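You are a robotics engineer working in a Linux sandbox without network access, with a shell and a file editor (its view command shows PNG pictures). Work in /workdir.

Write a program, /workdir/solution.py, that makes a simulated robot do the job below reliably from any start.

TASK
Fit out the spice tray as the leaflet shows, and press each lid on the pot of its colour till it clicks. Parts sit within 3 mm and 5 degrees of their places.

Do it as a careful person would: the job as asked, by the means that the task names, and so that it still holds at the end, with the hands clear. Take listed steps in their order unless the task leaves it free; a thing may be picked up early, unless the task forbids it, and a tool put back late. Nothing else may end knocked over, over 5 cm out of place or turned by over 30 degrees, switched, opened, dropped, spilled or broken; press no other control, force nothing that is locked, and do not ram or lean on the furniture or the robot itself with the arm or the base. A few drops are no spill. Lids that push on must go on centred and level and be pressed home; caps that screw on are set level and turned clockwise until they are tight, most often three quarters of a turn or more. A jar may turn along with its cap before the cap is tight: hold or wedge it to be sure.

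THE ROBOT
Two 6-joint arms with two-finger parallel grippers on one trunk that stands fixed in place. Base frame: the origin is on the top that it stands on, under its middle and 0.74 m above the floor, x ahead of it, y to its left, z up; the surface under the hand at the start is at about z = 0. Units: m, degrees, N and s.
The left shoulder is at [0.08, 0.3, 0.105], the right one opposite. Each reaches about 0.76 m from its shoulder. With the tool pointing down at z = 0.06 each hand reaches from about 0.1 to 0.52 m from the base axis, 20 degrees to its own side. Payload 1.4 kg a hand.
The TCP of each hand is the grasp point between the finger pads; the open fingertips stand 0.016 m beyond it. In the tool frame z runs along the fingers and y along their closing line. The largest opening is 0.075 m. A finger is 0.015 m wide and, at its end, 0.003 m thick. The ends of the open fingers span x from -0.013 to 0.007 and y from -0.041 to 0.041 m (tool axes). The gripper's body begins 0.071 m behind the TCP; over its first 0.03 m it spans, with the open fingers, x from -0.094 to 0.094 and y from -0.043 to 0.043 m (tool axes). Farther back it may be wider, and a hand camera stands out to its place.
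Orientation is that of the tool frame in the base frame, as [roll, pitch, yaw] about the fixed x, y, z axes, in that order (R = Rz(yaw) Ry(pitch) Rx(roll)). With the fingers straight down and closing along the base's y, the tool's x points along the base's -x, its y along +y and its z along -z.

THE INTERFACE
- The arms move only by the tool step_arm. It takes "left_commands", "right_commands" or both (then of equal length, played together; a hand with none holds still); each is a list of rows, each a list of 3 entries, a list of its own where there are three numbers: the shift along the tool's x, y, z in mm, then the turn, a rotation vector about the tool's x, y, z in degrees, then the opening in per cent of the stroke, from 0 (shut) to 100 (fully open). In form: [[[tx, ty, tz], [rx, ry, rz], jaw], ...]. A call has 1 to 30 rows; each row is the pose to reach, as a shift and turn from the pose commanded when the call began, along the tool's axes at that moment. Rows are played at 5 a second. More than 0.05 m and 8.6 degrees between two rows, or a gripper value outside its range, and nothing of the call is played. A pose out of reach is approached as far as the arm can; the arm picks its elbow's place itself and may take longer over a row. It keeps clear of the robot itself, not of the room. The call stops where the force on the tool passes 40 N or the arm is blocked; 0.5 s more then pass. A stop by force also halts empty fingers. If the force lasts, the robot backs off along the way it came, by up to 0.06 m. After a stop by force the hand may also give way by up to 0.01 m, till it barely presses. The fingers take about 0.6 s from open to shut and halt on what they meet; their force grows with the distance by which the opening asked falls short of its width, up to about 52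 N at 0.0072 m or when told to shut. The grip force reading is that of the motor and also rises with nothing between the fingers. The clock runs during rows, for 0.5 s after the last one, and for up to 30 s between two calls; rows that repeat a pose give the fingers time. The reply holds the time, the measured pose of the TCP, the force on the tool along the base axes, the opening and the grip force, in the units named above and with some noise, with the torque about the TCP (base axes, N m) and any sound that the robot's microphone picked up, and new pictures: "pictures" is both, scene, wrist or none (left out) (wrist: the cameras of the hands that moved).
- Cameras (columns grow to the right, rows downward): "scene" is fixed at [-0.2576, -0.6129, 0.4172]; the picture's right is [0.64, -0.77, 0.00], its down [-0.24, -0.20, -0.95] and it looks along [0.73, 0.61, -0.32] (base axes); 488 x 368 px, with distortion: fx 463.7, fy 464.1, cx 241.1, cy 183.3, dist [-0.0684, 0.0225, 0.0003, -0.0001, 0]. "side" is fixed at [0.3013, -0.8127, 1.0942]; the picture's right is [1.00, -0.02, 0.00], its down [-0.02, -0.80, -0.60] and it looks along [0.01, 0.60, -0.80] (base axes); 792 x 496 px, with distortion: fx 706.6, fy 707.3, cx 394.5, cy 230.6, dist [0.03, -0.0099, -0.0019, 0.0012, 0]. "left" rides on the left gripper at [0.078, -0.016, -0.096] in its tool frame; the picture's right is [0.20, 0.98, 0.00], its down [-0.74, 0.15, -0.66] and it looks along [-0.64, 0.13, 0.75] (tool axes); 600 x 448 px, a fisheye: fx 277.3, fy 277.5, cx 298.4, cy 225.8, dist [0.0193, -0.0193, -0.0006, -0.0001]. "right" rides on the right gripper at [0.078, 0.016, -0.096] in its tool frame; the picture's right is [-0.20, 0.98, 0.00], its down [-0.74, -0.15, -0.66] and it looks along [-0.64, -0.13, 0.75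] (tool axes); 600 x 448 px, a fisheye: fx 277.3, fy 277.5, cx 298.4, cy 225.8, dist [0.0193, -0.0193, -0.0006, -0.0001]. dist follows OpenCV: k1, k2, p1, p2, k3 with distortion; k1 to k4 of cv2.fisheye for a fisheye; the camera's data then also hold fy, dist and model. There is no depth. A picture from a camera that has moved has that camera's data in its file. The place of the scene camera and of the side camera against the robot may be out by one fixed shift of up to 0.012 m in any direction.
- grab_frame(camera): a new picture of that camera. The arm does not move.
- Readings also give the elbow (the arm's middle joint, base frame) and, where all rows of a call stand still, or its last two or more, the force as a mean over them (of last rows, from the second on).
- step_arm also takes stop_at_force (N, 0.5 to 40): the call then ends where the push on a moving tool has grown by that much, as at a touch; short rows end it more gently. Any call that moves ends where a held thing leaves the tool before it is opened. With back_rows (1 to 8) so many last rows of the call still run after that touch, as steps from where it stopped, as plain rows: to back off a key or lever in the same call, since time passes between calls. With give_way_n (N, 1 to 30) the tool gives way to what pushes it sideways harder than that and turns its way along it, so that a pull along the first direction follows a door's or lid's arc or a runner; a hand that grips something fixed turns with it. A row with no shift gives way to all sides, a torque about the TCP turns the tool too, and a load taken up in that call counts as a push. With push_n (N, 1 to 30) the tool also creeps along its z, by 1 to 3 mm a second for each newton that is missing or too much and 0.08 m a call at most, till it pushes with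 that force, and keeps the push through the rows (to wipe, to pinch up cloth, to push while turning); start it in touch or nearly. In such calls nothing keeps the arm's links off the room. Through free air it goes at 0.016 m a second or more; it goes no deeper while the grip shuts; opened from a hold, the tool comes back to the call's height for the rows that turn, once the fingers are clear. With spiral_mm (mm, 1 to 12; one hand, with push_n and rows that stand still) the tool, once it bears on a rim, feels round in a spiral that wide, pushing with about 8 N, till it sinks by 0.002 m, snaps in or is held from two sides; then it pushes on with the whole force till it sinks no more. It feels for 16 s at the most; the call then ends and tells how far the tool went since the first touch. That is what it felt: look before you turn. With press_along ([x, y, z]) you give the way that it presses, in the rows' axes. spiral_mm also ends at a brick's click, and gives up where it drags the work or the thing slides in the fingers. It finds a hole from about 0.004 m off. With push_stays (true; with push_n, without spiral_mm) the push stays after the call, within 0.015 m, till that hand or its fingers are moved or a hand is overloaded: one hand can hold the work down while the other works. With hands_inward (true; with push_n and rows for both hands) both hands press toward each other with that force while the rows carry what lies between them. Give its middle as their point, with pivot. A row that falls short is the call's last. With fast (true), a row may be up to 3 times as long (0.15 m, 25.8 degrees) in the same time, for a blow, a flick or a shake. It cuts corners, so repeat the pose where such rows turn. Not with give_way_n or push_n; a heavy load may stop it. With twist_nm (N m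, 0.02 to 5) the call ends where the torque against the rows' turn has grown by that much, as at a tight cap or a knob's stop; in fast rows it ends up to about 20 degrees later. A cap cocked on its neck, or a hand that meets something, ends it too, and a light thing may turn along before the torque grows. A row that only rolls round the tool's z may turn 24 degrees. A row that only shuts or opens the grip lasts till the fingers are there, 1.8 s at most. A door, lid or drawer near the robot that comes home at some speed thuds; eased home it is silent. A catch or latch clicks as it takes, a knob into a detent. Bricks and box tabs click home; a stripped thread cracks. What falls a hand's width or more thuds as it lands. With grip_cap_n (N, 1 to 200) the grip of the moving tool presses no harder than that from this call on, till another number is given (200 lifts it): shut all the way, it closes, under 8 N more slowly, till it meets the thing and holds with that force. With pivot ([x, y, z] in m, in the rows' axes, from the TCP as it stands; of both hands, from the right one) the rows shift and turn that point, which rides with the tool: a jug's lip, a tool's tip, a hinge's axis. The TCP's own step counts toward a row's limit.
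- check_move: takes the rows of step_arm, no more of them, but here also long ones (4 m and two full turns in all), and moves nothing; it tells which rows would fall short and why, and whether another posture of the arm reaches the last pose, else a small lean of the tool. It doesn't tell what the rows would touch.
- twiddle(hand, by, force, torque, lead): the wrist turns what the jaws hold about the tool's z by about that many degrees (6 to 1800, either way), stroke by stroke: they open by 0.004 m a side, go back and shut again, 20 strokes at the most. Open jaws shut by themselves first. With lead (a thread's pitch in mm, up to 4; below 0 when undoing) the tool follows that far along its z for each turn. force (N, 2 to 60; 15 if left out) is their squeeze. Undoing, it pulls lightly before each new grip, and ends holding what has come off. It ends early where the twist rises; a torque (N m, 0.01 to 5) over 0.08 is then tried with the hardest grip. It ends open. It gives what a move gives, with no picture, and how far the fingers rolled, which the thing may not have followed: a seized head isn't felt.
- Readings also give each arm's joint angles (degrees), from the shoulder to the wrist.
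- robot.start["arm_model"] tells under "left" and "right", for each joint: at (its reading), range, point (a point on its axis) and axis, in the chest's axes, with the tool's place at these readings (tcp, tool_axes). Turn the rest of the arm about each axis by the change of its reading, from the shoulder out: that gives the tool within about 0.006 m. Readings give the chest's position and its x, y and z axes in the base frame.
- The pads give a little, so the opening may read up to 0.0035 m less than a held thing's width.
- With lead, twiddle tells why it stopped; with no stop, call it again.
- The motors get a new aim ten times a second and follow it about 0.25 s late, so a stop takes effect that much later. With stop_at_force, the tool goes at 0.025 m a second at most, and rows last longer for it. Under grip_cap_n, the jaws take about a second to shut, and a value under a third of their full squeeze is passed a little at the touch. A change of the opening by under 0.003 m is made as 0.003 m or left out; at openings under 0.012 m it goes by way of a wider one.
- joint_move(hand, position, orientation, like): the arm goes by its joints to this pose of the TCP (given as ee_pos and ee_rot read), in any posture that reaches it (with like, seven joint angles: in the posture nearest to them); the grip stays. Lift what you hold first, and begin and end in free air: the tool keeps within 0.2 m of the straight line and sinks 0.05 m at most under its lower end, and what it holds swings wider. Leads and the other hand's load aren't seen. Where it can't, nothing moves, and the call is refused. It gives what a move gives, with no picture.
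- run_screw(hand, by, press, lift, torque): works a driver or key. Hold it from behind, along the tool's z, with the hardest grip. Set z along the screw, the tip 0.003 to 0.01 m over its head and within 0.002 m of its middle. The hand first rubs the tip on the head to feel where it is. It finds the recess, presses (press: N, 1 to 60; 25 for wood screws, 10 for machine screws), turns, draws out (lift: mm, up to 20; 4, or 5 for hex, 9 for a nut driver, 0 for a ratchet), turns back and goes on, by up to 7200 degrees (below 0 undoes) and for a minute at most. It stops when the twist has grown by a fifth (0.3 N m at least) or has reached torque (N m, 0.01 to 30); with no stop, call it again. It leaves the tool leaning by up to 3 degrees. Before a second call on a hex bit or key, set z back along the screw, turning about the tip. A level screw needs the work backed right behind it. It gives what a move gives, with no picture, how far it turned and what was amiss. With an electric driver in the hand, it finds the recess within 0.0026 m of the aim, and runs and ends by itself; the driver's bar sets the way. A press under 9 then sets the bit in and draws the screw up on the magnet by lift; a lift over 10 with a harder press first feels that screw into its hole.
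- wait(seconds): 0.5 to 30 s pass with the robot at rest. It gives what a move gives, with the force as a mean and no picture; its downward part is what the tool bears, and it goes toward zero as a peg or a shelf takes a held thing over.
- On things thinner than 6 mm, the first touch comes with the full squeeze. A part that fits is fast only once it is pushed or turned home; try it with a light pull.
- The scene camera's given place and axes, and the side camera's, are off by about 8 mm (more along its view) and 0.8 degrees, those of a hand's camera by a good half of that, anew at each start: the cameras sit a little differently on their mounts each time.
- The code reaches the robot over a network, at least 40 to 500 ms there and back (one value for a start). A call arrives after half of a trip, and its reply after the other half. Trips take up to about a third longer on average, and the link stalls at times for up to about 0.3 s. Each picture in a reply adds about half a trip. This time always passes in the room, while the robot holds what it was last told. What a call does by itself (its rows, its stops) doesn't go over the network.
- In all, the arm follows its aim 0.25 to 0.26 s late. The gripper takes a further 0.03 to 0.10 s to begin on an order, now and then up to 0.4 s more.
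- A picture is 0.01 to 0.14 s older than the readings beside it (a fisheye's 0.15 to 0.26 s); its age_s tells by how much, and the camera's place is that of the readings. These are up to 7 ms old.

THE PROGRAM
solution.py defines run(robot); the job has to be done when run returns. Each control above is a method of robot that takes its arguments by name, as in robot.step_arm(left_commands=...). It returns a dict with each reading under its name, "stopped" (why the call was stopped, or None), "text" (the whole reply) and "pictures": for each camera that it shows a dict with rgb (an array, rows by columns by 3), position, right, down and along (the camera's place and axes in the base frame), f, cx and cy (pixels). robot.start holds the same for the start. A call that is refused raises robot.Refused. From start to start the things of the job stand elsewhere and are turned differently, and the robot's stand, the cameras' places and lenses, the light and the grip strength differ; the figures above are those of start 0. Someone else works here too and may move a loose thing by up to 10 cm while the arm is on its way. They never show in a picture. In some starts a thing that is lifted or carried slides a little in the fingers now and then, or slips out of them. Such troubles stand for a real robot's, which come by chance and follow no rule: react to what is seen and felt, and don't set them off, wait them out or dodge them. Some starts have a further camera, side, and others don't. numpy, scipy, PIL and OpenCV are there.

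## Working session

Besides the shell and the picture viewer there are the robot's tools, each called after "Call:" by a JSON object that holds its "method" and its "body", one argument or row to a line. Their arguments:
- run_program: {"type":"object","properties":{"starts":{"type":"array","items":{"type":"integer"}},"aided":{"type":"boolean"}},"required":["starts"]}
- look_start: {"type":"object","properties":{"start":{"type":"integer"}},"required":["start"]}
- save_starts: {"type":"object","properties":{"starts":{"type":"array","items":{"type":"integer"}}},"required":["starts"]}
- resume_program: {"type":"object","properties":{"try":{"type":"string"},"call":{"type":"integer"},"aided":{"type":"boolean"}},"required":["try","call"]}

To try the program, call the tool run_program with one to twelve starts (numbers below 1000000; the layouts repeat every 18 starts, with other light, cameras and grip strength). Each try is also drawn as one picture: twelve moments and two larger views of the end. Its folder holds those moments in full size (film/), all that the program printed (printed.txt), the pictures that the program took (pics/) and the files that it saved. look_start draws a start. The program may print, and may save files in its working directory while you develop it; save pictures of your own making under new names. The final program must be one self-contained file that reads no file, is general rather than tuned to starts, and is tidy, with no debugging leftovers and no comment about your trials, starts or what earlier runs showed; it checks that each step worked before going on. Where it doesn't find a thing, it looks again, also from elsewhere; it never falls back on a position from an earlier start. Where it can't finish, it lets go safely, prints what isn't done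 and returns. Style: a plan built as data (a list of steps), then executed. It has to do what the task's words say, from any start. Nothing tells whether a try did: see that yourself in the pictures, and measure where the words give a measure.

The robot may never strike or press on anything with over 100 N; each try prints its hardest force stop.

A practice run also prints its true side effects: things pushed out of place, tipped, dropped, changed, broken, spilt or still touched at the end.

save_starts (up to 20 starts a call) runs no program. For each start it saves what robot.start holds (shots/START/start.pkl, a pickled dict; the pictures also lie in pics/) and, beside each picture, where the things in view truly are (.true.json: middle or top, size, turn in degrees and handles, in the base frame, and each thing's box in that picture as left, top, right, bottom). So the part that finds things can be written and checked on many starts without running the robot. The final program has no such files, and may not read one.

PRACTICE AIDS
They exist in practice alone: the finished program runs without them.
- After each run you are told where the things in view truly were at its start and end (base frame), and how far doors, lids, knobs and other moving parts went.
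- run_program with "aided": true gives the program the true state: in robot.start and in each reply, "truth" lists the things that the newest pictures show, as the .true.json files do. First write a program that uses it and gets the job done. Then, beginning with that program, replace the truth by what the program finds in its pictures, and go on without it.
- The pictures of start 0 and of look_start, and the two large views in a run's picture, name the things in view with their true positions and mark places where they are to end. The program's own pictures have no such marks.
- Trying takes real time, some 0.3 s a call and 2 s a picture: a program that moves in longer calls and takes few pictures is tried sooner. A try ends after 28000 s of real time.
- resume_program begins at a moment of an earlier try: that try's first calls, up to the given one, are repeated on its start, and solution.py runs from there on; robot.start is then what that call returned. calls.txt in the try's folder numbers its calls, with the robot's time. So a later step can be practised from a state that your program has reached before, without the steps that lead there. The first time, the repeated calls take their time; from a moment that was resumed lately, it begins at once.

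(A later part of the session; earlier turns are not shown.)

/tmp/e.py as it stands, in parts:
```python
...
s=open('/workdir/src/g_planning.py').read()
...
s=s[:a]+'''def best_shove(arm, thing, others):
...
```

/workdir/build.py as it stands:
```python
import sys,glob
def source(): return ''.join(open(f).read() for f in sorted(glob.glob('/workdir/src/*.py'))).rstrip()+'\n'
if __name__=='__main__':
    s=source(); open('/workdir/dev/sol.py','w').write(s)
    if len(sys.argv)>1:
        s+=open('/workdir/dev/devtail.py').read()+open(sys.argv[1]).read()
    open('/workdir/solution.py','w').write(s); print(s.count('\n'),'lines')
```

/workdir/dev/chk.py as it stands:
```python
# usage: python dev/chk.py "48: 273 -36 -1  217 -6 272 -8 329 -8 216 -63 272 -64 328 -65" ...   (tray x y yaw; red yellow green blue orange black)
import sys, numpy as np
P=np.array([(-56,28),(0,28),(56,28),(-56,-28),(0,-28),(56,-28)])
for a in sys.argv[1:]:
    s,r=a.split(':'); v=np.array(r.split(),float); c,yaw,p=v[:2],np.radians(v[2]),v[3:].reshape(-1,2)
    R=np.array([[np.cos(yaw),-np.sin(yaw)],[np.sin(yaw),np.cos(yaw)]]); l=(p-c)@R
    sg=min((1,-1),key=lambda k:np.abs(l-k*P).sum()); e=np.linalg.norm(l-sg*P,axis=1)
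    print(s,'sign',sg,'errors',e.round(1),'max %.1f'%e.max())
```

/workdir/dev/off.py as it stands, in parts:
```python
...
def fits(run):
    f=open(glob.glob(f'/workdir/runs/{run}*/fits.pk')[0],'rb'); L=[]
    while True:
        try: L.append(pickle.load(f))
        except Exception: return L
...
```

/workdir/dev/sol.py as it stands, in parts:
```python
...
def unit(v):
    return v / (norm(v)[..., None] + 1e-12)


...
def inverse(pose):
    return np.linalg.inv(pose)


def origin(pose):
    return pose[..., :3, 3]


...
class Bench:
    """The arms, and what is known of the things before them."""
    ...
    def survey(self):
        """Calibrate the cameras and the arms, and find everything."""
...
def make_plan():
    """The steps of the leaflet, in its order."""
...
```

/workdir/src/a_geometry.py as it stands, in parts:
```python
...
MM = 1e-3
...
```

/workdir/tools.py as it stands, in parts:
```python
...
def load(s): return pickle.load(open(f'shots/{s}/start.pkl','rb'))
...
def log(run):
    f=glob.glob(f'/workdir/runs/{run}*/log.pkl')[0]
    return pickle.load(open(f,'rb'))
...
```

```bash
cd /workdir; ls runs | grep 040; ls -la runs/040_start59 runs/040_start49 2>&1 | head -30; cat runs/040_start59/printed.txt | tail; tail -3 runs/040_start59/calls.txt | cut -c1-200; cat /sys/fs/cgroup/memory.events /sys/fs/cgroup/memory.peak /sys/fs/cgroup/memory.max 2>&1; df -h /workdir /tmp | cat; du -sh runs; free -m; dmesg 2>/dev/null | tail -5
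```

```text
040_start49
040_start50
040_start51
040_start53
040_start58
040_start59
040_start66
040_start70
040_start72
040_start73
040_start75
040_start78
runs/040_start49:
total 15260
drwxr-xr-x  4 agent agent     4096 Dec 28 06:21 .
drwxr-xr-x 94 agent agent     4096 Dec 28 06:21 ..
drwxr-xr-x  2 agent agent     4096 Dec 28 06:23 .link
-rw-r--r--  1 agent agent      825 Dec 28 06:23 dev.txt
-rw-r--r--  1 agent agent 15492967 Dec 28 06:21 log.pk
drwxr-xr-x  2 agent agent     4096 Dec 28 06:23 pics
-rw-r--r--  1 agent agent        0 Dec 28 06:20 printed.txt
-rw-r--r--  1 agent agent   107441 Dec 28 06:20 solution.py

runs/040_start59:
total 16556
drwxr-xr-x  4 agent agent     4096 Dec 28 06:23 .
drwxr-xr-x 94 agent agent     4096 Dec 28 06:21 ..
-rw-r--r--  1 agent agent      330 Jan  1  1970 calls.txt
-rw-r--r--  1 agent agent      398 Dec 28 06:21 dev.txt
drwxr-xr-x  2 agent agent     4096 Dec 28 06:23 film
-rw-r--r--  1 agent agent  1322810 Jan  1  1970 film.png
-rw-r--r--  1 agent agent 15493066 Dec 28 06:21 log.pk
drwxr-xr-x  2 agent agent     4096 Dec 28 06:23 pics
-rw-r--r--  1 agent agent        0 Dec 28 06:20 printed.txt
-rw-r--r--  1 agent agent   107441 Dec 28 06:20 solution.py
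16 51.5 s step_arm
17 60.1 s step_arm
18 65.0 s step_arm
cat: /sys/fs/cgroup/memory.events: No such file or directory
cat: /sys/fs/cgroup/memory.peak: No such file or directory
cat: /sys/fs/cgroup/memory.max: No such file or directory
Filesystem      Size  Used Avail Use% Mounted on
/dev/vda        252G   15G   67G  19% /
/dev/vda        252G   15G   67G  19% /
14G	runs
               total        used        free      shared  buff/cache   available
Mem:            3984         378        3480          13         365        3606
Swap:              0           0           0
```

```bash
cd /workdir; cat > dev/t_mem.py <<'E'
import sys; sys.path.insert(0,"/workdir/dev")
from off import *
import resource, time
def rss(): return resource.getrusage(resource.RUSAGE_SELF).ru_maxrss//1024
f=open(glob.glob(f'/workdir/runs/{sys.argv[1]}*/log.pk')[0],'rb')
class R:
    class Refused(Exception): pass
    start=pickle.load(f)[2]
    def __getattr__(s,name):
        def call(**kw):
            n,k,r=pickle.load(f); assert n==name,(n,name); return r
        return call
print('base',rss())
for nm in ('find_leaflet','find_box','find_board','calibrate_joints'):
    def wrap(g,nm):
        def h(*a,**k):
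            b=rss(); t=time.process_time(); r=g(*a,**k); print(nm,b,'->',rss(),'%.1fs'%(time.process_time()-t)); return r
        return h
    setattr(sol,nm,wrap(getattr(sol,nm),nm))
plan=make_plan(); bench=Bench(R(),list(dict.fromkeys(s.part for s in plan)))
t=time.process_time(); bench.survey(); print('survey',rss(),time.process_time()-t)
print([(p.name[:8],(p.centre/MM).round().tolist(),round(float(p.merit),2)) for p in bench.parts if p.pose is not None])
E
python dev/t_mem.py 040_start53; sed -n 1,30p src/a_geometry.py
```

```text
base 97
calibrate_joints 409 -> 410 0.3s
calibrate_joints 410 -> 410 0.4s
calibrate_joints 410 -> 410 0.3s
find_leaflet 430 -> 466 0.5s
find_box 466 -> 466 0.1s
find_board 466 -> 466 0.2s
find_board 466 -> 466 0.2s
survey 466 52.869931257
[('long div', [459.0, 298.0, 31.0], 0.47), ('short di', [419.0, 297.0, 35.0], 0.52), ('short di', [499.0, 296.0, 34.0], 0.45), ('green po', [363.0, -84.0, 40.0], 0.68), ('yellow p', [557.0, -181.0, 18.0], 0.59), ('red pot', [419.0, -188.0, 35.0], 0.66), ('black po', [275.0, -188.0, 25.0], 0.62), ('orange p', [494.0, -14.0, 21.0], 0.52), ('blue pot', [382.0, -268.0, 36.0], 0.62), ('green li', [351.0, 301.0, 29.0], 0.51), ('yellow l', [230.0, 186.0, 23.0], 0.58), ('red lid', [334.0, 183.0, 31.0], 0.62), ('black li', [253.0, 275.0, 28.0], 0.51), ('orange l', [264.0, 400.0, 31.0], 0.63), ('blue lid', [343.0, 430.0, 23.0], 0.55)]
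"""Fit out the spice tray: dividers, pots and lids, in the order of the leaflet.

The hands' cameras find every part by fitting solid models to the pictures.  Each
camera is calibrated against its own fingertips and each arm against the tray, and
the last centimetres of every move are steered by what the camera shows.
Lengths are in metres and angles in radians unless a name or a comment says otherwise.
"""
from dataclasses import dataclass, replace
from operator import itemgetter

import cv2
import numpy as np
from scipy.optimize import least_squares
from scipy.spatial.transform import Rotation

MM = 1e-3
DEG = np.pi / 180
X, Y, Z = np.eye(3)
score_of = itemgetter(1)


class Setback(Exception):
    """A step did not work out; it may be tried again."""


# ---------------------------------------------------------------- poses
# A pose is a 4 x 4 matrix.  All helpers also take stacks of them.

def norm(v):
    return np.linalg.norm(v, axis=-1)
```

```bash
cd /workdir; python dev/chk.py "53: 348 60 -90 375 116 375 60 376 3 320 115 319 62 320 4" "58: 363 -40 -98 398 12 391 -45 382 -99 345 19 337 -38 329 -92" "72: 350 -40 -90 376 16 379 -40 377 -96 321 15 321 -42 322 -95" "75: 405 83 6 346 105 402 112 457 117 351 51 406 57 463 62" "78: 295 -44 170 245 -6 300 -15 354 -25 236 -61 289 -72 346 -81"; for s in 53 72 78 75; do echo == $s; grep -n -B7 -A4 'SETBACK' runs/040_start$s/dev.txt | cut -c1-150 | grep -v ' tray ' ; done
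```

```text
53 sign 1 errors [1.  1.  1.  1.  2.2 0. ] max 2.2
58 sign 1 errors [0.7 1.1 1.  2.  2.6 1.6] max 2.6
72 sign 1 errors [2.  1.  1.  1.4 2.2 1. ] max 2.2
75 sign 1 errors [0.4 1.2 0.8 2.1 2.7 1.2] max 2.7
78 sign -1 errors [0.8 1.4 1.5 1.3 1.2 0.8] max 1.5
== 53
262-[259 t683] find orange pot [238.  -1.  24.] tilt 0 [0.44]
263-[262 t0] plan orange pot ('right', np.float64(1.0))
264-[263 t698] confirm orange pot r moved [-2.1  5.1 -2.4  1.1 -0.5  0. ] z 0.2 tilt 1.2 [0.8  0.45]
265-[264 t702] confirm orange pot r moved [-0.   0.5 -0.4  0.1  0.1  0. ] z -0.2 tilt 1.2 [0.7  0.43]
266-[266 t707] grasp miss [0.17 0.   1.22 0.01 0.14 0.07] width 0.0426 50.9
267-[267 t709] load orange pot r moved [ 0.  -0.  -1.3 -0.   0.1  0. ] z 30.8 tilt 0.5 [0.66]
268-[267 t709] put 0.7252559639532912
269:[268 t712] SETBACK the right arm was stopped: stopped in row 4 (right hand): the held thing left the tool; the commanded pose is now the measured 
270-[278 t735] find orange pot [236.  69.  24.] tilt 89 [0.53]
271-[281 t754] find orange pot [236.  68.  24.] tilt 90 [0.61]
272-[281 t754] plan orange pot None
273-[283 t0] detour orange pot ('left', np.float64(8.2), 0.044, 0.06)
--
350-[376 t958] placed green lid l moved [ 0.   0.1  0.  -0.   0.   0. ] z 46.5 tilt 0.1 [0.61]
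351-[376 t958] MISS green lid [ 0.65 -0.69  0.  ] [-0.3 -1.3  3.3]
352-[379 t966] checkpoint s13
353-[380 t0] veto left 4.468820008160963
354-[382 t0] plan yellow lid ('left', np.float64(4.8))
355-[383 t971] confirm yellow lid l moved [-2.4 -0.8 -2.9  0.5  6.8 -0.3] z 12.9 tilt 51.4 [0.81 0.7 ]
356-[384 t973] confirm yellow lid l moved [ 4.2  0.4 -0.3 -0.7  7.1 -1.3] z 11.5 tilt 44.5 [0.73 0.6 ]
357:[384 t973] SETBACK the yellow lid lies otherwise than it seemed
358-[390 t0] plan yellow lid ('left', np.float64(4.4))
359-[391 t983] confirm yellow lid l moved [-2.4 -1.4  0.1  3.4  0.9  2. ] z 11.4 tilt 43.1 [0.84 0.77]
360-[392 t985] confirm yellow lid l moved [ 0.8 -1.1  0.8  2.6 -2.7  1.7] z 12.6 tilt 45.6 [0.71 0.65]
361-[394 t988] grasp miss [-0.29  0.    1.12  0.   -0.39 -0.  ] width 0.0145 51.0
--
504-[525 t1242] grasp miss [ 0.87 -0.01  1.14 -0.04  0.43 -0.05] width 0.0142 51.2
505-[526 t1244] load blue lid l moved [-0.4  0.   0.3  0.   1.3 -0. ] z 44.7 tilt 62.3 [0.72]
506-[526 t1244] aside 0.9416679241614018 [160.   0.   0.] 0.0
507-[527 t1250] load blue lid l moved [-1.3  0.2  1.8 -0.  -1.3  0. ] z 34.5 tilt 1.2 [0.74]
508-[535 t1272] find blue lid [157.   9.  17.] tilt 0 [0.69]
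509-[538 t0] plan blue lid ('left', np.float64(1.7))
510-[539 t1284] confirm blue lid l moved [-3.8 -5.   0.1 -0.   0.  -0. ] z 5.7 tilt 0.3 [0.04 0.  ]
511:[539 t1284] SETBACK the blue lid is not where it was
512-[546 t1300] find blue lid [142. -47.  16.] tilt 3 [0.57]
513-[548 t0] plan blue lid ('left', np.float64(1.7))
514-[549 t1305] confirm blue lid l moved [ 1.6 -0.6 -0.2  0.1 -0.2 -0.2] z 4.6 tilt 2.7 [0.72 0.67]
515-[550 t1307] confirm blue lid l moved [-0.  -0.6  0.1 -0.3 -0.5 -0.4] z 4.7 tilt 2.5 [0.68 0.63]
== 72
217-[173 t532] find black pot [ 383. -251.   39.] tilt 1 [0.51]
218-[175 t0] plan black pot ('right', np.float64(0.0))
219-[176 t542] confirm black pot r moved [ 0.6 -0.9 -2.7 -0.2  0.4 -0.1] z 15.5 tilt 1.2 [0.84 0.35]
220-[177 t546] confirm black pot r moved [ 0.4  0.5 -0.1  0.1 -0.2  0.1] z 15.4 tilt 1.2 [0.8  0.37]
221-[179 t552] grasp miss [-0.12  0.    0.12  0.    0.06  0.07] width 0.0427 52.5
222-[180 t554] load black pot r moved [-0.5 -0.   0.1  0.   0.2 -0. ] z 47.8 tilt 0.9 [0.7]
223-[180 t554] put 0.016918079303658202
224:[181 t556] SETBACK the right arm was stopped: stopped in row 5 (right hand): the held thing left the tool; the commanded pose is now the measured 
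225-[190 t578] find black pot [ 425. -205.   39.] tilt 92 [0.43]
226-[193 t600] find black pot [ 422. -208.   37.] tilt 91 [0.42]
227-[193 t600] plan black pot None
228-[195 t0] detour black pot ('right', np.float64(27.4), 0.044, 0.06)
--
418-[386 t1094] confirm orange lid l moved [ 0.   0.2 -0.5 -0.2 -1.5 -0. ] z 18.0 tilt 3.6 [0.65 0.61]
419-[387 t1097] confirm orange lid l moved [ 0.7 -1.   0.5 -0.1  2.8 -0.4] z 18.5 tilt 6.4 [0.63 0.54]
420-[391 t1105] grasp miss [-0.31  0.   -0.98  0.02 -0.14  0.09] width 0.0146 51.7
421-[392 t1107] load orange lid l moved [ 0.7  0.1  2.3 -0.  -4.8  0. ] z 50.5 tilt 1.5 [0.79]
422-[392 t1107] put inf
423-[392 t1107] aside 0.02859604092148397 [160.   0.   0.] 0.0
424-[393 t1112] load orange lid l moved [ 0.  -0.1  0.   0.  -0.  -0. ] z 36.2 tilt 0.3 [0.8]
425:[397 t1120] SETBACK the orange lid is not held as it has to be
426-[405 t1143] find orange lid [161.   4.  16.] tilt 2 [0.59]
427-[407 t0] plan orange lid ('right', np.float64(1.9))
428-[408 t1149] confirm orange lid r moved [ 0.4  1.7 -1.9 -0.1  0.4 -0.3] z 2.6 tilt 2.5 [0.67 0.61]
429-[409 t1152] confirm orange lid r moved [ 0.3  0.6 -0.3  0.3 -0.3  0.2] z 2.3 tilt 2.2 [0.64 0.54]
== 78
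257-[215 t551] load blue pot r moved [ 1.4 -0.2 -2.5 -0.   2.7 -0. ] z 52.7 tilt 90.3 [0.76]
258-[215 t551] aside 25.671021436540958 [163.65   9.32  21.58] 89.99999999999999
259-[217 t561] load blue pot r moved [ 0.2  0.2  0.8  0.  -2.   0. ] z 54.5 tilt 88.4 [0.89]
260-[225 t585] find blue pot [163.  29.  26.] tilt 90 [0.67]
261-[227 t0] plan blue pot ('left', np.float64(7.7))
262-[228 t591] confirm blue pot l moved [-0.2 -1.9 -4.2  1.4 -7.5  0.9] z 21.8 tilt 89.9 [0.83 0.38]
263-[229 t594] confirm blue pot l moved [ 0.1  0.3  2.1  0.4 -1.9 -0.2] z 23.9 tilt 89.9 [0.85 0.36]
264:[230 t597] SETBACK the hand does not get to the blue pot
265-[236 t0] veto left 9.205091147273638
266-[236 t0] plan blue pot None
267-[238 t0] detour blue pot ('left', np.float64(5.6), 0.044, 0.06)
268-[239 t608] confirm blue pot l moved [-0.3 -1.2  0.6  0.   0.  -0.3] z 24.6 tilt 89.8 [0.8  0.48]
--
436-[406 t985] confirm orange lid l moved [-1.1 -2.8 -1.   1.1 -1.3  1.4] z 14.9 tilt 59.9 [0.8 0.6]
437-[407 t987] confirm orange lid l moved [ 0.6 -2.8 -1.7  7.2 -7.3 -2.4] z 12.0 tilt 52.7 [0.76 0.31]
438-[416 t1000] grasp miss [-1.53  0.02  1.06  0.14 -0.52 -0.16] width 0.0142 59.3
439-[417 t1002] load orange lid l moved [ -1.6  -0.    1.5   0.  -13.    0. ] z 45.1 tilt 69.8 [0.83]
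440-[417 t1002] put inf
441-[417 t1002] aside 3.0172965715214604 [266.45 122.51  22.43] 15.000000000000018
442-[418 t1009] load orange lid l moved [ 0.9  0.1 -0.5 -0.  -1.8 -0. ] z 62.0 tilt 16.7 [0.87]
443:[422 t1016] SETBACK the orange lid is not held as it has to be
444-[429 t1033] find orange lid [272. 122.  30.] tilt 1 [0.58]
445-[432 t0] plan orange lid ('right', np.float64(1.9))
446-[433 t1045] confirm orange lid r moved [-2.9  2.3  1.8 -0.7 -0.3  0.1] z 20.2 tilt 0.5 [0.76 0.69]
447-[434 t1047] confirm orange lid r moved [-0.7 -1.3  1.5 -0.6 -0.1  0.1] z 21.7 tilt 0.8 [0.66 0.57]
--
553-[522 t1230] placed black lid r moved [ 2.2 -0.1 -0.   0.   0.  -0. ] z 45.0 tilt 0.1 [0.45]
554-[525 t1236] grasp miss [-1.14 -0.   -0.91  0.   -0.44 -0.16] width 0.0142 58.6
555-[526 t1237] press 2 [1.3 0.6 2.9] False [-0.1  -0.12  0.62  0.08  0.14  0.16]
557-[527 t1239] placed black lid r moved [-0.5 -0.4 -0.   0.   0.  -0. ] z 44.4 tilt 0.1 [0.53]
558-[527 t1239] MISS black lid [0.74 0.44 0.  ] [0.7 0.  2.1]
559:[530 t1245] SETBACK the black pot is not in the middle of its cell
561-[537 t1255] placed black lid r moved [-1.1  0.2  0.  -0.  -0.   0. ] z 44.6 tilt 0.1 [0.53]
562-[537 t1255] MISS black lid [-1.11 -0.03  0.  ] [0.5 0.  0.1]
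563-[537 t1255] checkpoint s22
== 75
215-[175 t475] placed red pot r moved [-0.8 -1.5  0.  -0.  -0.  -0. ] z 9.8 tilt 0.4 [0.7]
216-[175 t475] MISS red pot [-0.97 -1.35  0.  ] [0.7 0.1 0.4]
217-[175 t475] checkpoint s9
218-[178 t484] find black pot [ 240. -230.   22.] tilt 1 [0.69]
219-[181 t0] plan black pot ('left', np.float64(2.9))
220-[182 t493] confirm black pot l moved [ 3.7  4.   0.3 -0.1  0.1 -0. ] z 1.7 tilt 1.1 [0.07 0.  ]
221:[182 t493] SETBACK the black pot is not where it was
222-[190 t511] find black pot [ 147. -251.   23.] tilt 3 [0.46]
223-[191 t518] find black pot [ 135. -342.   20.] tilt 97 [0.39]
224-[201 t551] stock blue pot [ 352. -275.   37.] tilt 0 [0.58]
225-[201 t551] stock yellow lid [261. 239.  28.] tilt 1 [0.75]
```

```bash
cd /workdir; cat dev/chk.py; for s in 53 58 72 75 78; do echo == $s; awk '/checkpoint s18/{f=1} f' runs/040_start$s/dev.txt | grep 'placed\|MISS' | cut -c1-120 | paste - - | awk '{print $1,$4,$6,$(NF-16),$0}' | sed 's/moved.*z /z /' | cut -c1-170; done
```

```text
# usage: python dev/chk.py "48: 273 -36 -1  217 -6 272 -8 329 -8 216 -63 272 -64 328 -65" ...   (tray x y yaw; red yellow green blue orange black)
import sys, numpy as np
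P=np.array([(-56,28),(0,28),(56,28),(-56,-28),(0,-28),(56,-28)])
for a in sys.argv[1:]:
    s,r=a.split(':'); v=np.array(r.split(),float); c,yaw,p=v[:2],np.radians(v[2]),v[3:].reshape(-1,2)
    R=np.array([[np.cos(yaw),-np.sin(yaw)],[np.sin(yaw),np.cos(yaw)]]); l=(p-c)@R
    sg=min((1,-1),key=lambda k:np.abs(l-k*P).sum()); e=np.linalg.norm(l-sg*P,axis=1)
    print(s,'sign',sg,'errors',e.round(1),'max %.1f'%e.max())
== 53
[579 green r z [579 t1366] placed green lid r z 43.9 tilt 0.1 [0.53]	[579 t1366] MISS green lid [0.61 0.   0.  ] [2.4 1.9 1.1]
[583 yellow l tilt [583 t1376] placed yellow lid l z 46.3 tilt 0.4 [0.48]	[583 t1376] MISS yellow lid [ 1.07 -0.58  0.  ] [-1.9  2.2 -1. ]
[586 red l 44.5 [586 t1380] placed red lid l z 44.5 tilt 0.4 [0.51]	[586 t1380] MISS red lid [-0.03 -0.54  0.  ] [ 0.8 -0.3 -0.1]
[590 black r z [590 t1389] placed black lid r z 44.7 tilt 0.3 [0.68]	[590 t1389] MISS black lid [-0.5  -0.06  0.  ] [1.4 2.2 1.4]
[594 orange l z [594 t1399] placed orange lid l z 45.7 tilt 0.3 [0.56]	[594 t1399] MISS orange lid [-0.6  -1.15  0.  ] [-0.5  0.6 -0.4]
[597 blue l z [597 t1404] placed blue lid l z 44.5 tilt 0.6 [0.56]	[597 t1404] MISS blue lid [0.2  0.48 0.  ] [0.1 0.4 0.1]
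== 58
[436 green r 43.9 [436 t1026] placed green lid r z 43.9 tilt 0.2 [0.67]	[436 t1026] MISS green lid [-0.39 -0.37  0.  ] [-0.1 -0.7  0. ]
[439 yellow r 45.2 [439 t1030] placed yellow lid r z 45.2 tilt 0.2 [0.56]	[439 t1030] MISS yellow lid [0.67 0.02 0.  ] [-0.8 -0.3  0. ]
[443 red l 44.1 [443 t1040] placed red lid l z 44.1 tilt 0.1 [0.7]	[443 t1040] MISS red lid [ 0.38 -1.84  0.  ] [-1.2  0.4 -0.9]
[443 red l red [443 t1040] placed red lid l z 44.4 tilt 0.1 [0.72]
[448 red l 44.3 [448 t1050] placed red lid l z 44.3 tilt 0.1 [0.68]	[448 t1050] MISS red lid [-0.64 -0.99  0.  ] [ 0.2 -0.3  2.8]
[451 red l z [451 t1056] placed red lid l z 44.0 tilt 0.1 [0.65]	[451 t1056] MISS red lid [-0.41 -0.56  0.  ] [-0.9  1.5 -0.7]
[455 black r z [455 t1068] placed black lid r z 44.8 tilt 0.1 [0.61]	[455 t1068] MISS black lid [0.15 1.77 0.  ] [-0.6 -1.3  0.1]
[458 orange r z [458 t1073] placed orange lid r z 45.5 tilt 0.2 [0.67]	[458 t1073] MISS orange lid [1.11 1.64 0.  ] [1.6 0.5 0.6]
[458 orange r orange [458 t1073] placed orange lid r z 45.5 tilt 0.2 [0.56]
[463 orange r 45.3 [463 t1085] placed orange lid r z 45.3 tilt 0.1 [0.64]	[463 t1085] MISS orange lid [1.13 1.52 0.  ] [ 0.1 -0.1  3.6]
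[469 orange r z [469 t1094] placed orange lid r z 45.4 tilt 0.2 [0.63]	[469 t1094] MISS orange lid [0.63 1.12 0.  ] [0.8 0.  3.7]
[472 orange r 45.7 [472 t1100] placed orange lid r z 45.7 tilt 0.3 [0.59]	[472 t1100] MISS orange lid [0.62 1.25 0.  ] [ 0.2  0.1 -1.7]
[476 blue l 44.5 [476 t1110] placed blue lid l z 44.5 tilt 0.2 [0.72]	[476 t1110] MISS blue lid [-0.09  0.82  0.  ] [ 1.3 -0.2  0.7]
== 72
[472 green r z [472 t1288] placed green lid r z 43.7 tilt 0.1 [0.5]	[472 t1288] MISS green lid [-0.25 -0.78  0.  ] [-1.4 -0.8 -0.4]
[475 yellow r z [475 t1293] placed yellow lid r z 44.9 tilt 0.1 [0.47]	[475 t1293] MISS yellow lid [-0.92  2.2   0.  ] [-1.6 -0.2 -0.3]
[475 yellow r placed [475 t1293] placed yellow lid r z 44.6 tilt 0.0 [0.47]
[480 yellow r z [480 t1306] placed yellow lid r z 44.8 tilt 0.1 [0.62]	[480 t1306] MISS yellow lid [0.84 0.21 0.  ] [0.  0.5 2.5]
[483 yellow r z [483 t1312] placed yellow lid r z 45.0 tilt 0.1 [0.49]	[483 t1312] MISS yellow lid [-0.27  1.22  0.  ] [-0.5  0.3 -0.1]
[487 red l 43.7 [487 t1324] placed red lid l z 43.7 tilt 0.2 [0.63]	[487 t1324] MISS red lid [ 0.83 -1.19  0.  ] [-1.3  0.8 -0.4]
[491 black r 44.5 [491 t1335] placed black lid r z 44.5 tilt 0.1 [0.52]	[491 t1335] MISS black lid [ 0.31 -0.64  0.  ] [-0.8  0.2 -0.9]
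[494 orange r 45.3 [494 t1341] placed orange lid r z 45.3 tilt 0.2 [0.64]	[494 t1341] MISS orange lid [ 1.32 -0.62  0.  ] [0.4 0.  0.6]
[497 blue r z [497 t1346] placed blue lid r z 45.7 tilt 0.0 [0.6]	[497 t1346] MISS blue lid [0.44 0.05 0.  ] [-0.8  0.2 -0.3]
== 75
[468 green l z [468 t1083] placed green lid l z 45.0 tilt 0.2 [0.47]	[468 t1083] MISS green lid [-0.2  -0.52  0.  ] [-0.8  0.9 -0.8]
[471 yellow l 44.9 [471 t1087] placed yellow lid l z 44.9 tilt 0.2 [0.49]	[471 t1087] MISS yellow lid [ 0.72 -0.26  0.  ] [0.9 0.4 0.3]
[474 red l z [474 t1092] placed red lid l z 44.4 tilt 0.4 [0.56]	[474 t1092] MISS red lid [-0.61  0.13  0.  ] [-0.5  1.7 -1.1]
[477 black l z [477 t1097] placed black lid l z 45.7 tilt 0.1 [0.42]	[477 t1097] MISS black lid [-0.43  0.15  0.  ] [-0.3  0.4  0.6]
[480 orange l z [480 t1101] placed orange lid l z 45.6 tilt 0.0 [0.5]	[480 t1101] MISS orange lid [-1.49  0.92  0.  ] [-1.3  0.3 -1.1]
[483 blue l z [483 t1104] placed blue lid l z 45.9 tilt 0.2 [0.52]	[483 t1104] MISS blue lid [-0.99  0.81  0.  ] [-0.2 -1.5 -0.2]
== 78
[488 green r z [488 t1162] placed green lid r z 45.0 tilt 0.1 [0.47]	[488 t1162] MISS green lid [-0.45  0.79  0.  ] [-0.1 -0.1 -0.2]
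[491 yellow r 46.1 [491 t1168] placed yellow lid r z 46.1 tilt 0.1 [0.61]	[491 t1168] MISS yellow lid [-0.01  1.12  0.  ] [ 1.3 -0.6  0.4]
[494 red r z [494 t1174] placed red lid r z 46.2 tilt 0.2 [0.49]	[494 t1174] MISS red lid [0.57 1.65 0.  ] [1.1 0.9 0.1]
[497 black r z [497 t1179] placed black lid r z 44.4 tilt 0.2 [0.45]	[497 t1179] MISS black lid [-2.25 -0.34  0.  ] [-1.  -0.2  0.6]
[497 black r placed [497 t1179] placed black lid r z 44.5 tilt 0.0 [0.44]
[502 black r z [502 t1192] placed black lid r z 44.1 tilt 0.1 [0.56]	[502 t1192] MISS black lid [-1.   -0.24  0.  ] [0.6 0.5 3.5]
[505 black r z [505 t1198] placed black lid r z 44.5 tilt 0.3 [0.46]	[505 t1198] MISS black lid [-3.09  1.41  0.  ] [-0.3 -0.5 -0.9]
[505 black r black [505 t1198] placed black lid r z 44.5 tilt 0.1 [0.51]
[510 black r z [510 t1209] placed black lid r z 44.2 tilt 0.1 [0.56]	[510 t1209] MISS black lid [-1.49  0.96  0.  ] [1.1 0.3 3.5]
[518 black r z [518 t1220] placed black lid r z 44.6 tilt 0.2 [0.52]	[518 t1220] MISS black lid [0.33 0.01 0.  ] [0.6 1.  2.8]
[521 black r z [521 t1227] placed black lid r z 44.8 tilt 0.1 [0.46]	[521 t1227] MISS black lid [-2.07 -0.39  0.  ] [-0.1  0.1 -0.1]
[521 black r black [521 t1227] placed black lid r z 45.0 tilt 0.1 [0.45]
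[527 black r z [527 t1239] placed black lid r z 44.4 tilt 0.1 [0.53]	[527 t1239] MISS black lid [0.74 0.44 0.  ] [0.7 0.  2.1]
[537 black r z [537 t1255] placed black lid r z 44.6 tilt 0.1 [0.53]	[537 t1255] MISS black lid [-1.11 -0.03  0.  ] [0.5 0.  0.1]
[540 orange r z [540 t1260] placed orange lid r z 45.1 tilt 0.2 [0.52]	[540 t1260] MISS orange lid [0.22 0.31 0.  ] [0.3 0.1 1.3]
[543 blue r z [543 t1264] placed blue lid r z 45.3 tilt 0.1 [0.58]	[543 t1264] MISS blue lid [1.01 1.1  0.  ] [0.  0.5 0.2]
```

```bash
cd /workdir; cat > dev/t_bias.py <<'E'
import sys; sys.path.insert(0,"/workdir/dev")
from off import *
D={'040_start53':"348 60 -90 375 116 375 60 376 3 320 115 319 62 320 4","040_start58":"363 -40 -98 398 12 391 -45 382 -99 345 19 337 -38 329 -92","040_start72":"350 -40 -90 376 16 379 -40 377 -96 321 15 321 -42 322 -95","040_start75":"405 83.3 6.3 346 105 402 112 457 117 351 51 406 57 463 62","040_start78":"294.7 -44 170 245 -6 300 -15 354 -25 236 -61 289 -72 346 -81"}
P=np.array([(-56,28),(0,28),(56,28),(-56,-28),(0,-28),(56,-28)]); N='red yellow green blue orange black'.split(); A=[]
for run,r in D.items():
    v=np.array(r.split(),float); c,yaw,p=v[:2],np.radians(v[2]),v[3:].reshape(-1,2)
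    R=np.array([[np.cos(yaw),-np.sin(yaw)],[np.sin(yaw),np.cos(yaw)]]); l=(p-c)@R
    sg=min((1,-1),key=lambda k:np.abs(l-k*P).sum()); e=sg*l-P; F=fits(run)
    for n,ei,pl in zip(N,e,P):
        i=max(i for i,f in enumerate(F) if f[1]=='placed' and f[2]==n+' lid'); t=[f for f in F[:i] if f[1]=='tray'][-1]
        loc=inverse(t[7])@F[i][7]; m=origin(loc)[:2]/MM-pl; cam=origin(inverse(t[7])@F[i][4])/MM-origin(loc)/MM
        u=unit(cam[:2]); d=m-ei; A.append([d@u,d@[-u[1],u[0]]])
        print(run[-2:],n.ljust(6),'true',ei.round(1),'meas',m.round(1),'err toward cam/side',np.round(A[-1],1),'cam',cam.round(),'z %.1f'%(loc[2,3]/MM),'traysup %.2f'%t[8][0], 'lid %.2f'%F[i][8][0])
A=np.array(A); print(A.mean(0),A.std(0))
E
python dev/t_bias.py
```

```text
53 red    true [ 0. -1.] meas [-0.  -0.5] err toward cam/side [-0.4 -0.2] cam [ -36. -101.  152.] z 45.0 traysup 0.81 lid 0.51
53 yellow true [ 0. -1.] meas [ 1.1 -0.6] err toward cam/side [-0.9  0.7] cam [-53. -96. 153.] z 45.0 traysup 0.80 lid 0.48
53 green  true [ 1. -0.] meas [0.6 0. ] err toward cam/side [-0.2 -0.3] cam [ 48. -89. 143.] z 45.0 traysup 0.93 lid 0.53
53 blue   true [1. 0.] meas [0.2 0.5] err toward cam/side [-0.8 -0.4] cam [ 48. -70. 169.] z 45.0 traysup 0.83 lid 0.56
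53 orange true [-2. -1.] meas [-0.6 -1.1] err toward cam/side [-0.5  1.3] cam [-52. -99. 156.] z 45.0 traysup 0.82 lid 0.56
53 black  true [ 0. -0.] meas [-0.5 -0.1] err toward cam/side [-0.3 -0.4] cam [ 65. -78. 146.] z 45.0 traysup 0.91 lid 0.68
58 red    true [-0.4 -0.6] meas [-0.4 -0.6] err toward cam/side [-0.  -0.1] cam [ -42. -103.  131.] z 45.0 traysup 0.89 lid 0.65
58 yellow true [1.1 0.4] meas [0.7 0. ] err toward cam/side [ 0.  -0.6] cam [ 67. -75. 146.] z 45.0 traysup 0.74 lid 0.56
58 green  true [-0.2 -1. ] meas [-0.4 -0.4] err toward cam/side [-0.6  0.1] cam [ 50. -90. 150.] z 45.0 traysup 0.94 lid 0.67
58 blue   true [0.1 2. ] meas [-0.1  0.8] err toward cam/side [1.1 0.4] cam [-48. -90. 150.] z 45.0 traysup 0.91 lid 0.72
58 orange true [1.6 2. ] meas [0.6 1.3] err toward cam/side [-0.1 -1.2] cam [ 63. -74. 146.] z 45.0 traysup 0.86 lid 0.59
58 black  true [0.2 1.6] meas [0.1 1.8] err toward cam/side [-0.2  0.1] cam [ 64. -41. 164.] z 45.0 traysup 0.94 lid 0.61
72 red    true [ 0. -2.] meas [ 0.8 -1.2] err toward cam/side [-1.1  0.3] cam [-50. -88. 143.] z 45.0 traysup 0.93 lid 0.63
72 yellow true [0. 1.] meas [-0.3  1.2] err toward cam/side [-0.3 -0.1] cam [ 47. -82. 141.] z 45.0 traysup 0.81 lid 0.49
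72 green  true [ 0. -1.] meas [-0.2 -0.8] err toward cam/side [-0.3 -0.2] cam [ 33. -96. 146.] z 45.0 traysup 0.86 lid 0.50
72 blue   true [ 1. -1.] meas [0.4 0. ] err toward cam/side [-1.2  0.3] cam [ 66. -77. 143.] z 45.0 traysup 0.89 lid 0.60
72 orange true [ 2. -1.] meas [ 1.3 -0.6] err toward cam/side [-0.7 -0.4] cam [ 51. -85. 140.] z 45.0 traysup 0.94 lid 0.64
72 black  true [-1. -0.] meas [ 0.3 -0.6] err toward cam/side [ 1.5 -0.1] cam [ 70. -29. 159.] z 45.0 traysup 0.90 lid 0.52
75 red    true [-0.3  0. ] meas [-0.6  0.1] err toward cam/side [0.1 0.3] cam [ -3.  75. 155.] z 45.0 traysup 0.82 lid 0.56
75 yellow true [0.2 0.9] meas [ 0.7 -0.3] err toward cam/side [-0.9  0.8] cam [-89.  35. 136.] z 45.0 traysup 0.87 lid 0.49
75 green  true [-0.6 -0.2] meas [-0.2 -0.5] err toward cam/side [-0.5  0.1] cam [-89.  33. 144.] z 45.0 traysup 0.86 lid 0.47
75 blue   true [-1.2  1.8] meas [-1.   0.8] err toward cam/side [-0.8  0.6] cam [-73.  61. 137.] z 45.0 traysup 0.75 lid 0.52
75 orange true [-1.9  1.7] meas [-1.5  0.9] err toward cam/side [-0.8  0.5] cam [-80.  49. 139.] z 45.0 traysup 0.86 lid 0.50
75 black  true [-0.7  0.5] meas [-0.4  0.2] err toward cam/side [-0.4  0.1] cam [-103.   59.  121.] z 45.0 traysup 0.88 lid 0.42
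78 red    true [0.5 0.8] meas [0.6 1.6] err toward cam/side [-0.8 -0.4] cam [-48. -68. 161.] z 45.0 traysup 0.79 lid 0.49
78 yellow true [0.2 1.5] meas [-0.   1.1] err toward cam/side [ 0.3 -0.3] cam [ 23. -79. 161.] z 45.0 traysup 0.93 lid 0.61
78 green  true [-0.9  1. ] meas [-0.5  0.8] err toward cam/side [-0.2  0.5] cam [-81. -68. 150.] z 45.0 traysup 0.82 lid 0.47
78 blue   true [1.1 1.1] meas [1.  1.1] err toward cam/side [ 0.1 -0.1] cam [-60. -61. 164.] z 45.0 traysup 0.76 lid 0.58
78 orange true [-0.8 -0.6] meas [0.2 0.3] err toward cam/side [-1.3  0.1] cam [-57. -60. 163.] z 45.0 traysup 0.83 lid 0.52
78 black  true [0.9 0.5] meas [-1.1 -0. ] err toward cam/side [2.1 0.3] cam [-81.  -7. 160.] z 45.0 traysup 0.87 lid 0.53
[-0.27  0.07] [0.73 0.49]
```

```bash
cd /workdir; for d in runs/*; do if [ -f $d/dev.txt ]; then n=$(grep -c 'grasp miss' $d/dev.txt); grep -B4 'held thing left\|has slipped\|not in the hand' $d/dev.txt | grep 'SETBACK\| load ' | tail -n 6 | awk -v d=$d -v n=$n '/ load /{p=$4" "$5} /SETBACK/{print d, "grasps", n, p, "::", substr($0,1,90)}'; fi; done | grep 'left the\|slipped\|not in the hand\|stopped' | cut -c1-170 | tail -40; cat runs/030_start56/printed.txt | sort | uniq -c | cut -c1-150
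```

```text
runs/026_start44 grasps 3 short divider :: [133 t436] SETBACK the short divider has slipped
runs/032_start74 grasps 17 yellow pot :: [144 t360] SETBACK the right arm was stopped: stopped in row 5 (right hand): the held thin
runs/040_start53 grasps 21 orange pot :: [268 t712] SETBACK the right arm was stopped: stopped in row 4 (right hand): the held thin
runs/040_start72 grasps 19 black pot :: [181 t556] SETBACK the right arm was stopped: stopped in row 5 (right hand): the held thin
      1 not done: slot the long divider, tamp the long divider, slot the short divider, tamp the short divider, slot the short divider, tamp the short
      6 setback: the tray is not clearly seen
```

```bash
cd /workdir
grep -n 'likeness' src/*.py | cut -c1-160; sed -n 30,191p src/a_geometry.py
```

```text
src/c_vision.py:15:        self.likeness = classify(self.image, self.masks[False])
src/c_vision.py:151:        profile = sum(sample(view.likeness[MATERIALS[m]], lines)
src/d_search.py:37:        total += weight * sample(view.likeness[material], view.project(points))
src/d_search.py:68:            right[MATERIALS.index(material)] += dot(area, sample(view.likeness[material], pixels))
src/d_search.py:128:        spills.append(sample(view.likeness[thing.colour] * mask, view.project(middle + 1.3 * ring)).mean())
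src/d_search.py:178:        contrast += dot(seen, np.subtract(*np.split(sample(view.likeness[fixture.colour], pixels), 2, 1)))
src/d_search.py:202:    masks = [unexplained(view, others) * (1 - np.max([view.likeness[material] for material in GAUDY], 0))
    return np.linalg.norm(v, axis=-1)


def unit(v):
    return v / (norm(v)[..., None] + 1e-12)


def dot(a, b):
    return (a * b).sum(-1)


def square_to(vector, axis):
    """The part of a vector that is square to an axis."""
    return vector - axis * dot(vector, axis)[..., None]


def shift(offset):
    offset = np.asarray(offset, float)
    pose = np.zeros(offset.shape[:-1] + (4, 4)) + np.eye(4)
    pose[..., :3, 3] = offset
    return pose


def turn(axis, angle, centre=(0, 0, 0)):
    """The turn by an angle about the line through a centre."""
    vector = np.asarray(axis) * np.asarray(angle, float)[..., None]
    pose = np.zeros(vector.shape[:-1] + (4, 4)) + np.eye(4)
    matrices = Rotation.from_rotvec(vector.reshape(-1, 3)).as_matrix()
    pose[..., :3, :3] = matrices.reshape(vector.shape + (3,))
    return shift(centre) @ pose @ shift(-np.asarray(centre))


def inverse(pose):
    return np.linalg.inv(pose)


def origin(pose):
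    return pose[..., :3, 3]


def rotate(pose, vector):
    return (pose[..., :3, :3] @ np.asarray(vector, float)[..., None])[..., 0]


def carry(pose, points):
    """Points (n x 3) of a pose's frame, in the outer frame."""
    return points @ np.swapaxes(pose[..., :3, :3], -1, -2) + origin(pose)[..., None, :]


def frame(axes, position):
    pose = shift(position)
    pose[:3, :3] = Rotation.from_matrix(axes).as_matrix()
    return pose


def from_step(step):
    """The pose for a shift and a rotation vector, six numbers in all."""
    return shift(step[:3]) @ turn(step[3:], 1.0)


def to_step(pose):
    return np.r_[origin(pose), Rotation.from_matrix(pose[:3, :3]).as_rotvec()]


def blend(start, end, share):
    """The pose a share of the straight way from start to end."""
    return start @ from_step(share * to_step(inverse(start) @ end))


def distance_between(a, b):
    """How far apart two poses put points that lie a finger's length round their origins."""
    points = 40 * MM * np.r_[np.eye(3), -np.eye(3)]
    return norm(carry(a, points) - carry(b, points)).max(-1)


def angle_about(axis, a, b):
    return np.arctan2(dot(axis, np.cross(a, b)), dot(a, b) - dot(a, axis) * dot(b, axis))


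def tilt_of(pose):
    return np.arccos(np.clip(pose[..., 2, 2], -1, 1))


def heading(vector):
    return np.arctan2(vector[..., 1], vector[..., 0])


def grid(*axes):
    """All combinations of the given values, as one flat array for each argument."""
    return [a.ravel() for a in np.meshgrid(*axes, indexing="ij")]


def along(corners, count=6):
    """Points on the lines from each corner to the next."""
    return np.concatenate(np.linspace(corners[:-1], corners[1:], count))


FINGERS_DOWN = turn(Y, np.pi)


# ---------------------------------------------------------------- kinematics

class Chain:
    """Closed-form kinematics of an arm: a swivel, three parallel hinges and a wrist."""

    def __init__(self, start, side):
        model = start["arm_model"][side]
        chest = frame(np.array(start["chest axes"]).T, start["chest position"])
        used = [i for i, (low, high) in enumerate(model["range"]) if high > low]
        self.rest = np.radians(model["at"])[used]
        self.range = np.radians(model["range"])[used]
        points = carry(chest, np.array(model["point"])[used])
        axes = unit(rotate(chest, np.array(model["axis"])[used]))
        self.tool = chest @ frame(np.array(model["tool_axes"]).T, model["tcp"])
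        # The model's figures are rounded: square them up, so that the closed form is exact.
        hinge = unit(square_to(axes[1], axes[0]))
        bend = unit(square_to(axes[4], hinge))
        self.axes = np.array([axes[0], hinge, hinge, hinge, bend, unit(square_to(axes[5], bend))])
        points[4:] = points[4] + bend * dot(points[5] - points[4], bend)
        self.points = points[0] + square_to(points - points[0], hinge)
        self.base, self.wrist = self.points[0] * [1, 1, 0], self.points[4]
        straight = self.rest[2] - angle_about(self.axes[1], *np.diff(self.points[1:4], axis=0))
        self.range[2, 0] = max(self.range[2, 0], straight + 18 * DEG)

    def link(self, joints, count):
        """How the part of the arm behind so many joints has moved from its rest."""
        pose = np.eye(4)
        for i in range(count):
            pose = pose @ turn(self.axes[i], joints[..., i] - self.rest[i], self.points[i])
        return pose

    def forward(self, joints):
        return self.link(joints, 6) @ self.tool

    def solve(self, pose):
        """The joint angles for a pose; beyond reach, the elbow's are out of range."""
        swivel, hinge, _, _, bend, roll = self.axes
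        shoulder, elbow, cuff = self.points[1:4]
        motion = pose @ inverse(self.tool)
        wrist = rotate(motion, self.wrist) + origin(motion)
        first = angle_about(swivel, self.wrist - self.base, wrist - self.base)
        motion = turn(swivel, -first, self.base) @ motion
        wrist = rotate(motion, self.wrist) + origin(motion)
        pointing = rotate(motion, roll)
        fifth = (np.arcsin(np.clip(dot(pointing, hinge), -1, 1)) - np.arcsin(dot(roll, hinge))
                 ) * np.sign(dot(np.cross(bend, roll), hinge))
        pitch = angle_about(hinge, roll, pointing)
        sixth = angle_about(roll, rotate(inverse(motion), hinge), rotate(turn(bend, -fifth), hinge))
        span = wrist - rotate(turn(hinge, pitch), self.wrist - cuff) - shoulder
        upper, fore = elbow - shoulder, cuff - elbow
        cosine = (norm(span) ** 2 - norm(upper) ** 2 - norm(fore) ** 2) / (
            2 * norm(upper) * norm(fore))
        third = np.arccos(np.clip(cosine, -1, 1)) - angle_about(hinge, upper, fore)
        second = angle_about(hinge, upper + rotate(turn(hinge, third), fore), span)
        fourth = pitch - second - third
        return self.rest + np.stack([first, second, third, fourth, fifth, sixth], -1)

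    def margin(self, joints):
        """How far the nearest joint is from its end."""
        return np.minimum(joints - self.range[:, 0], self.range[:, 1] - joints).min(-1)
```

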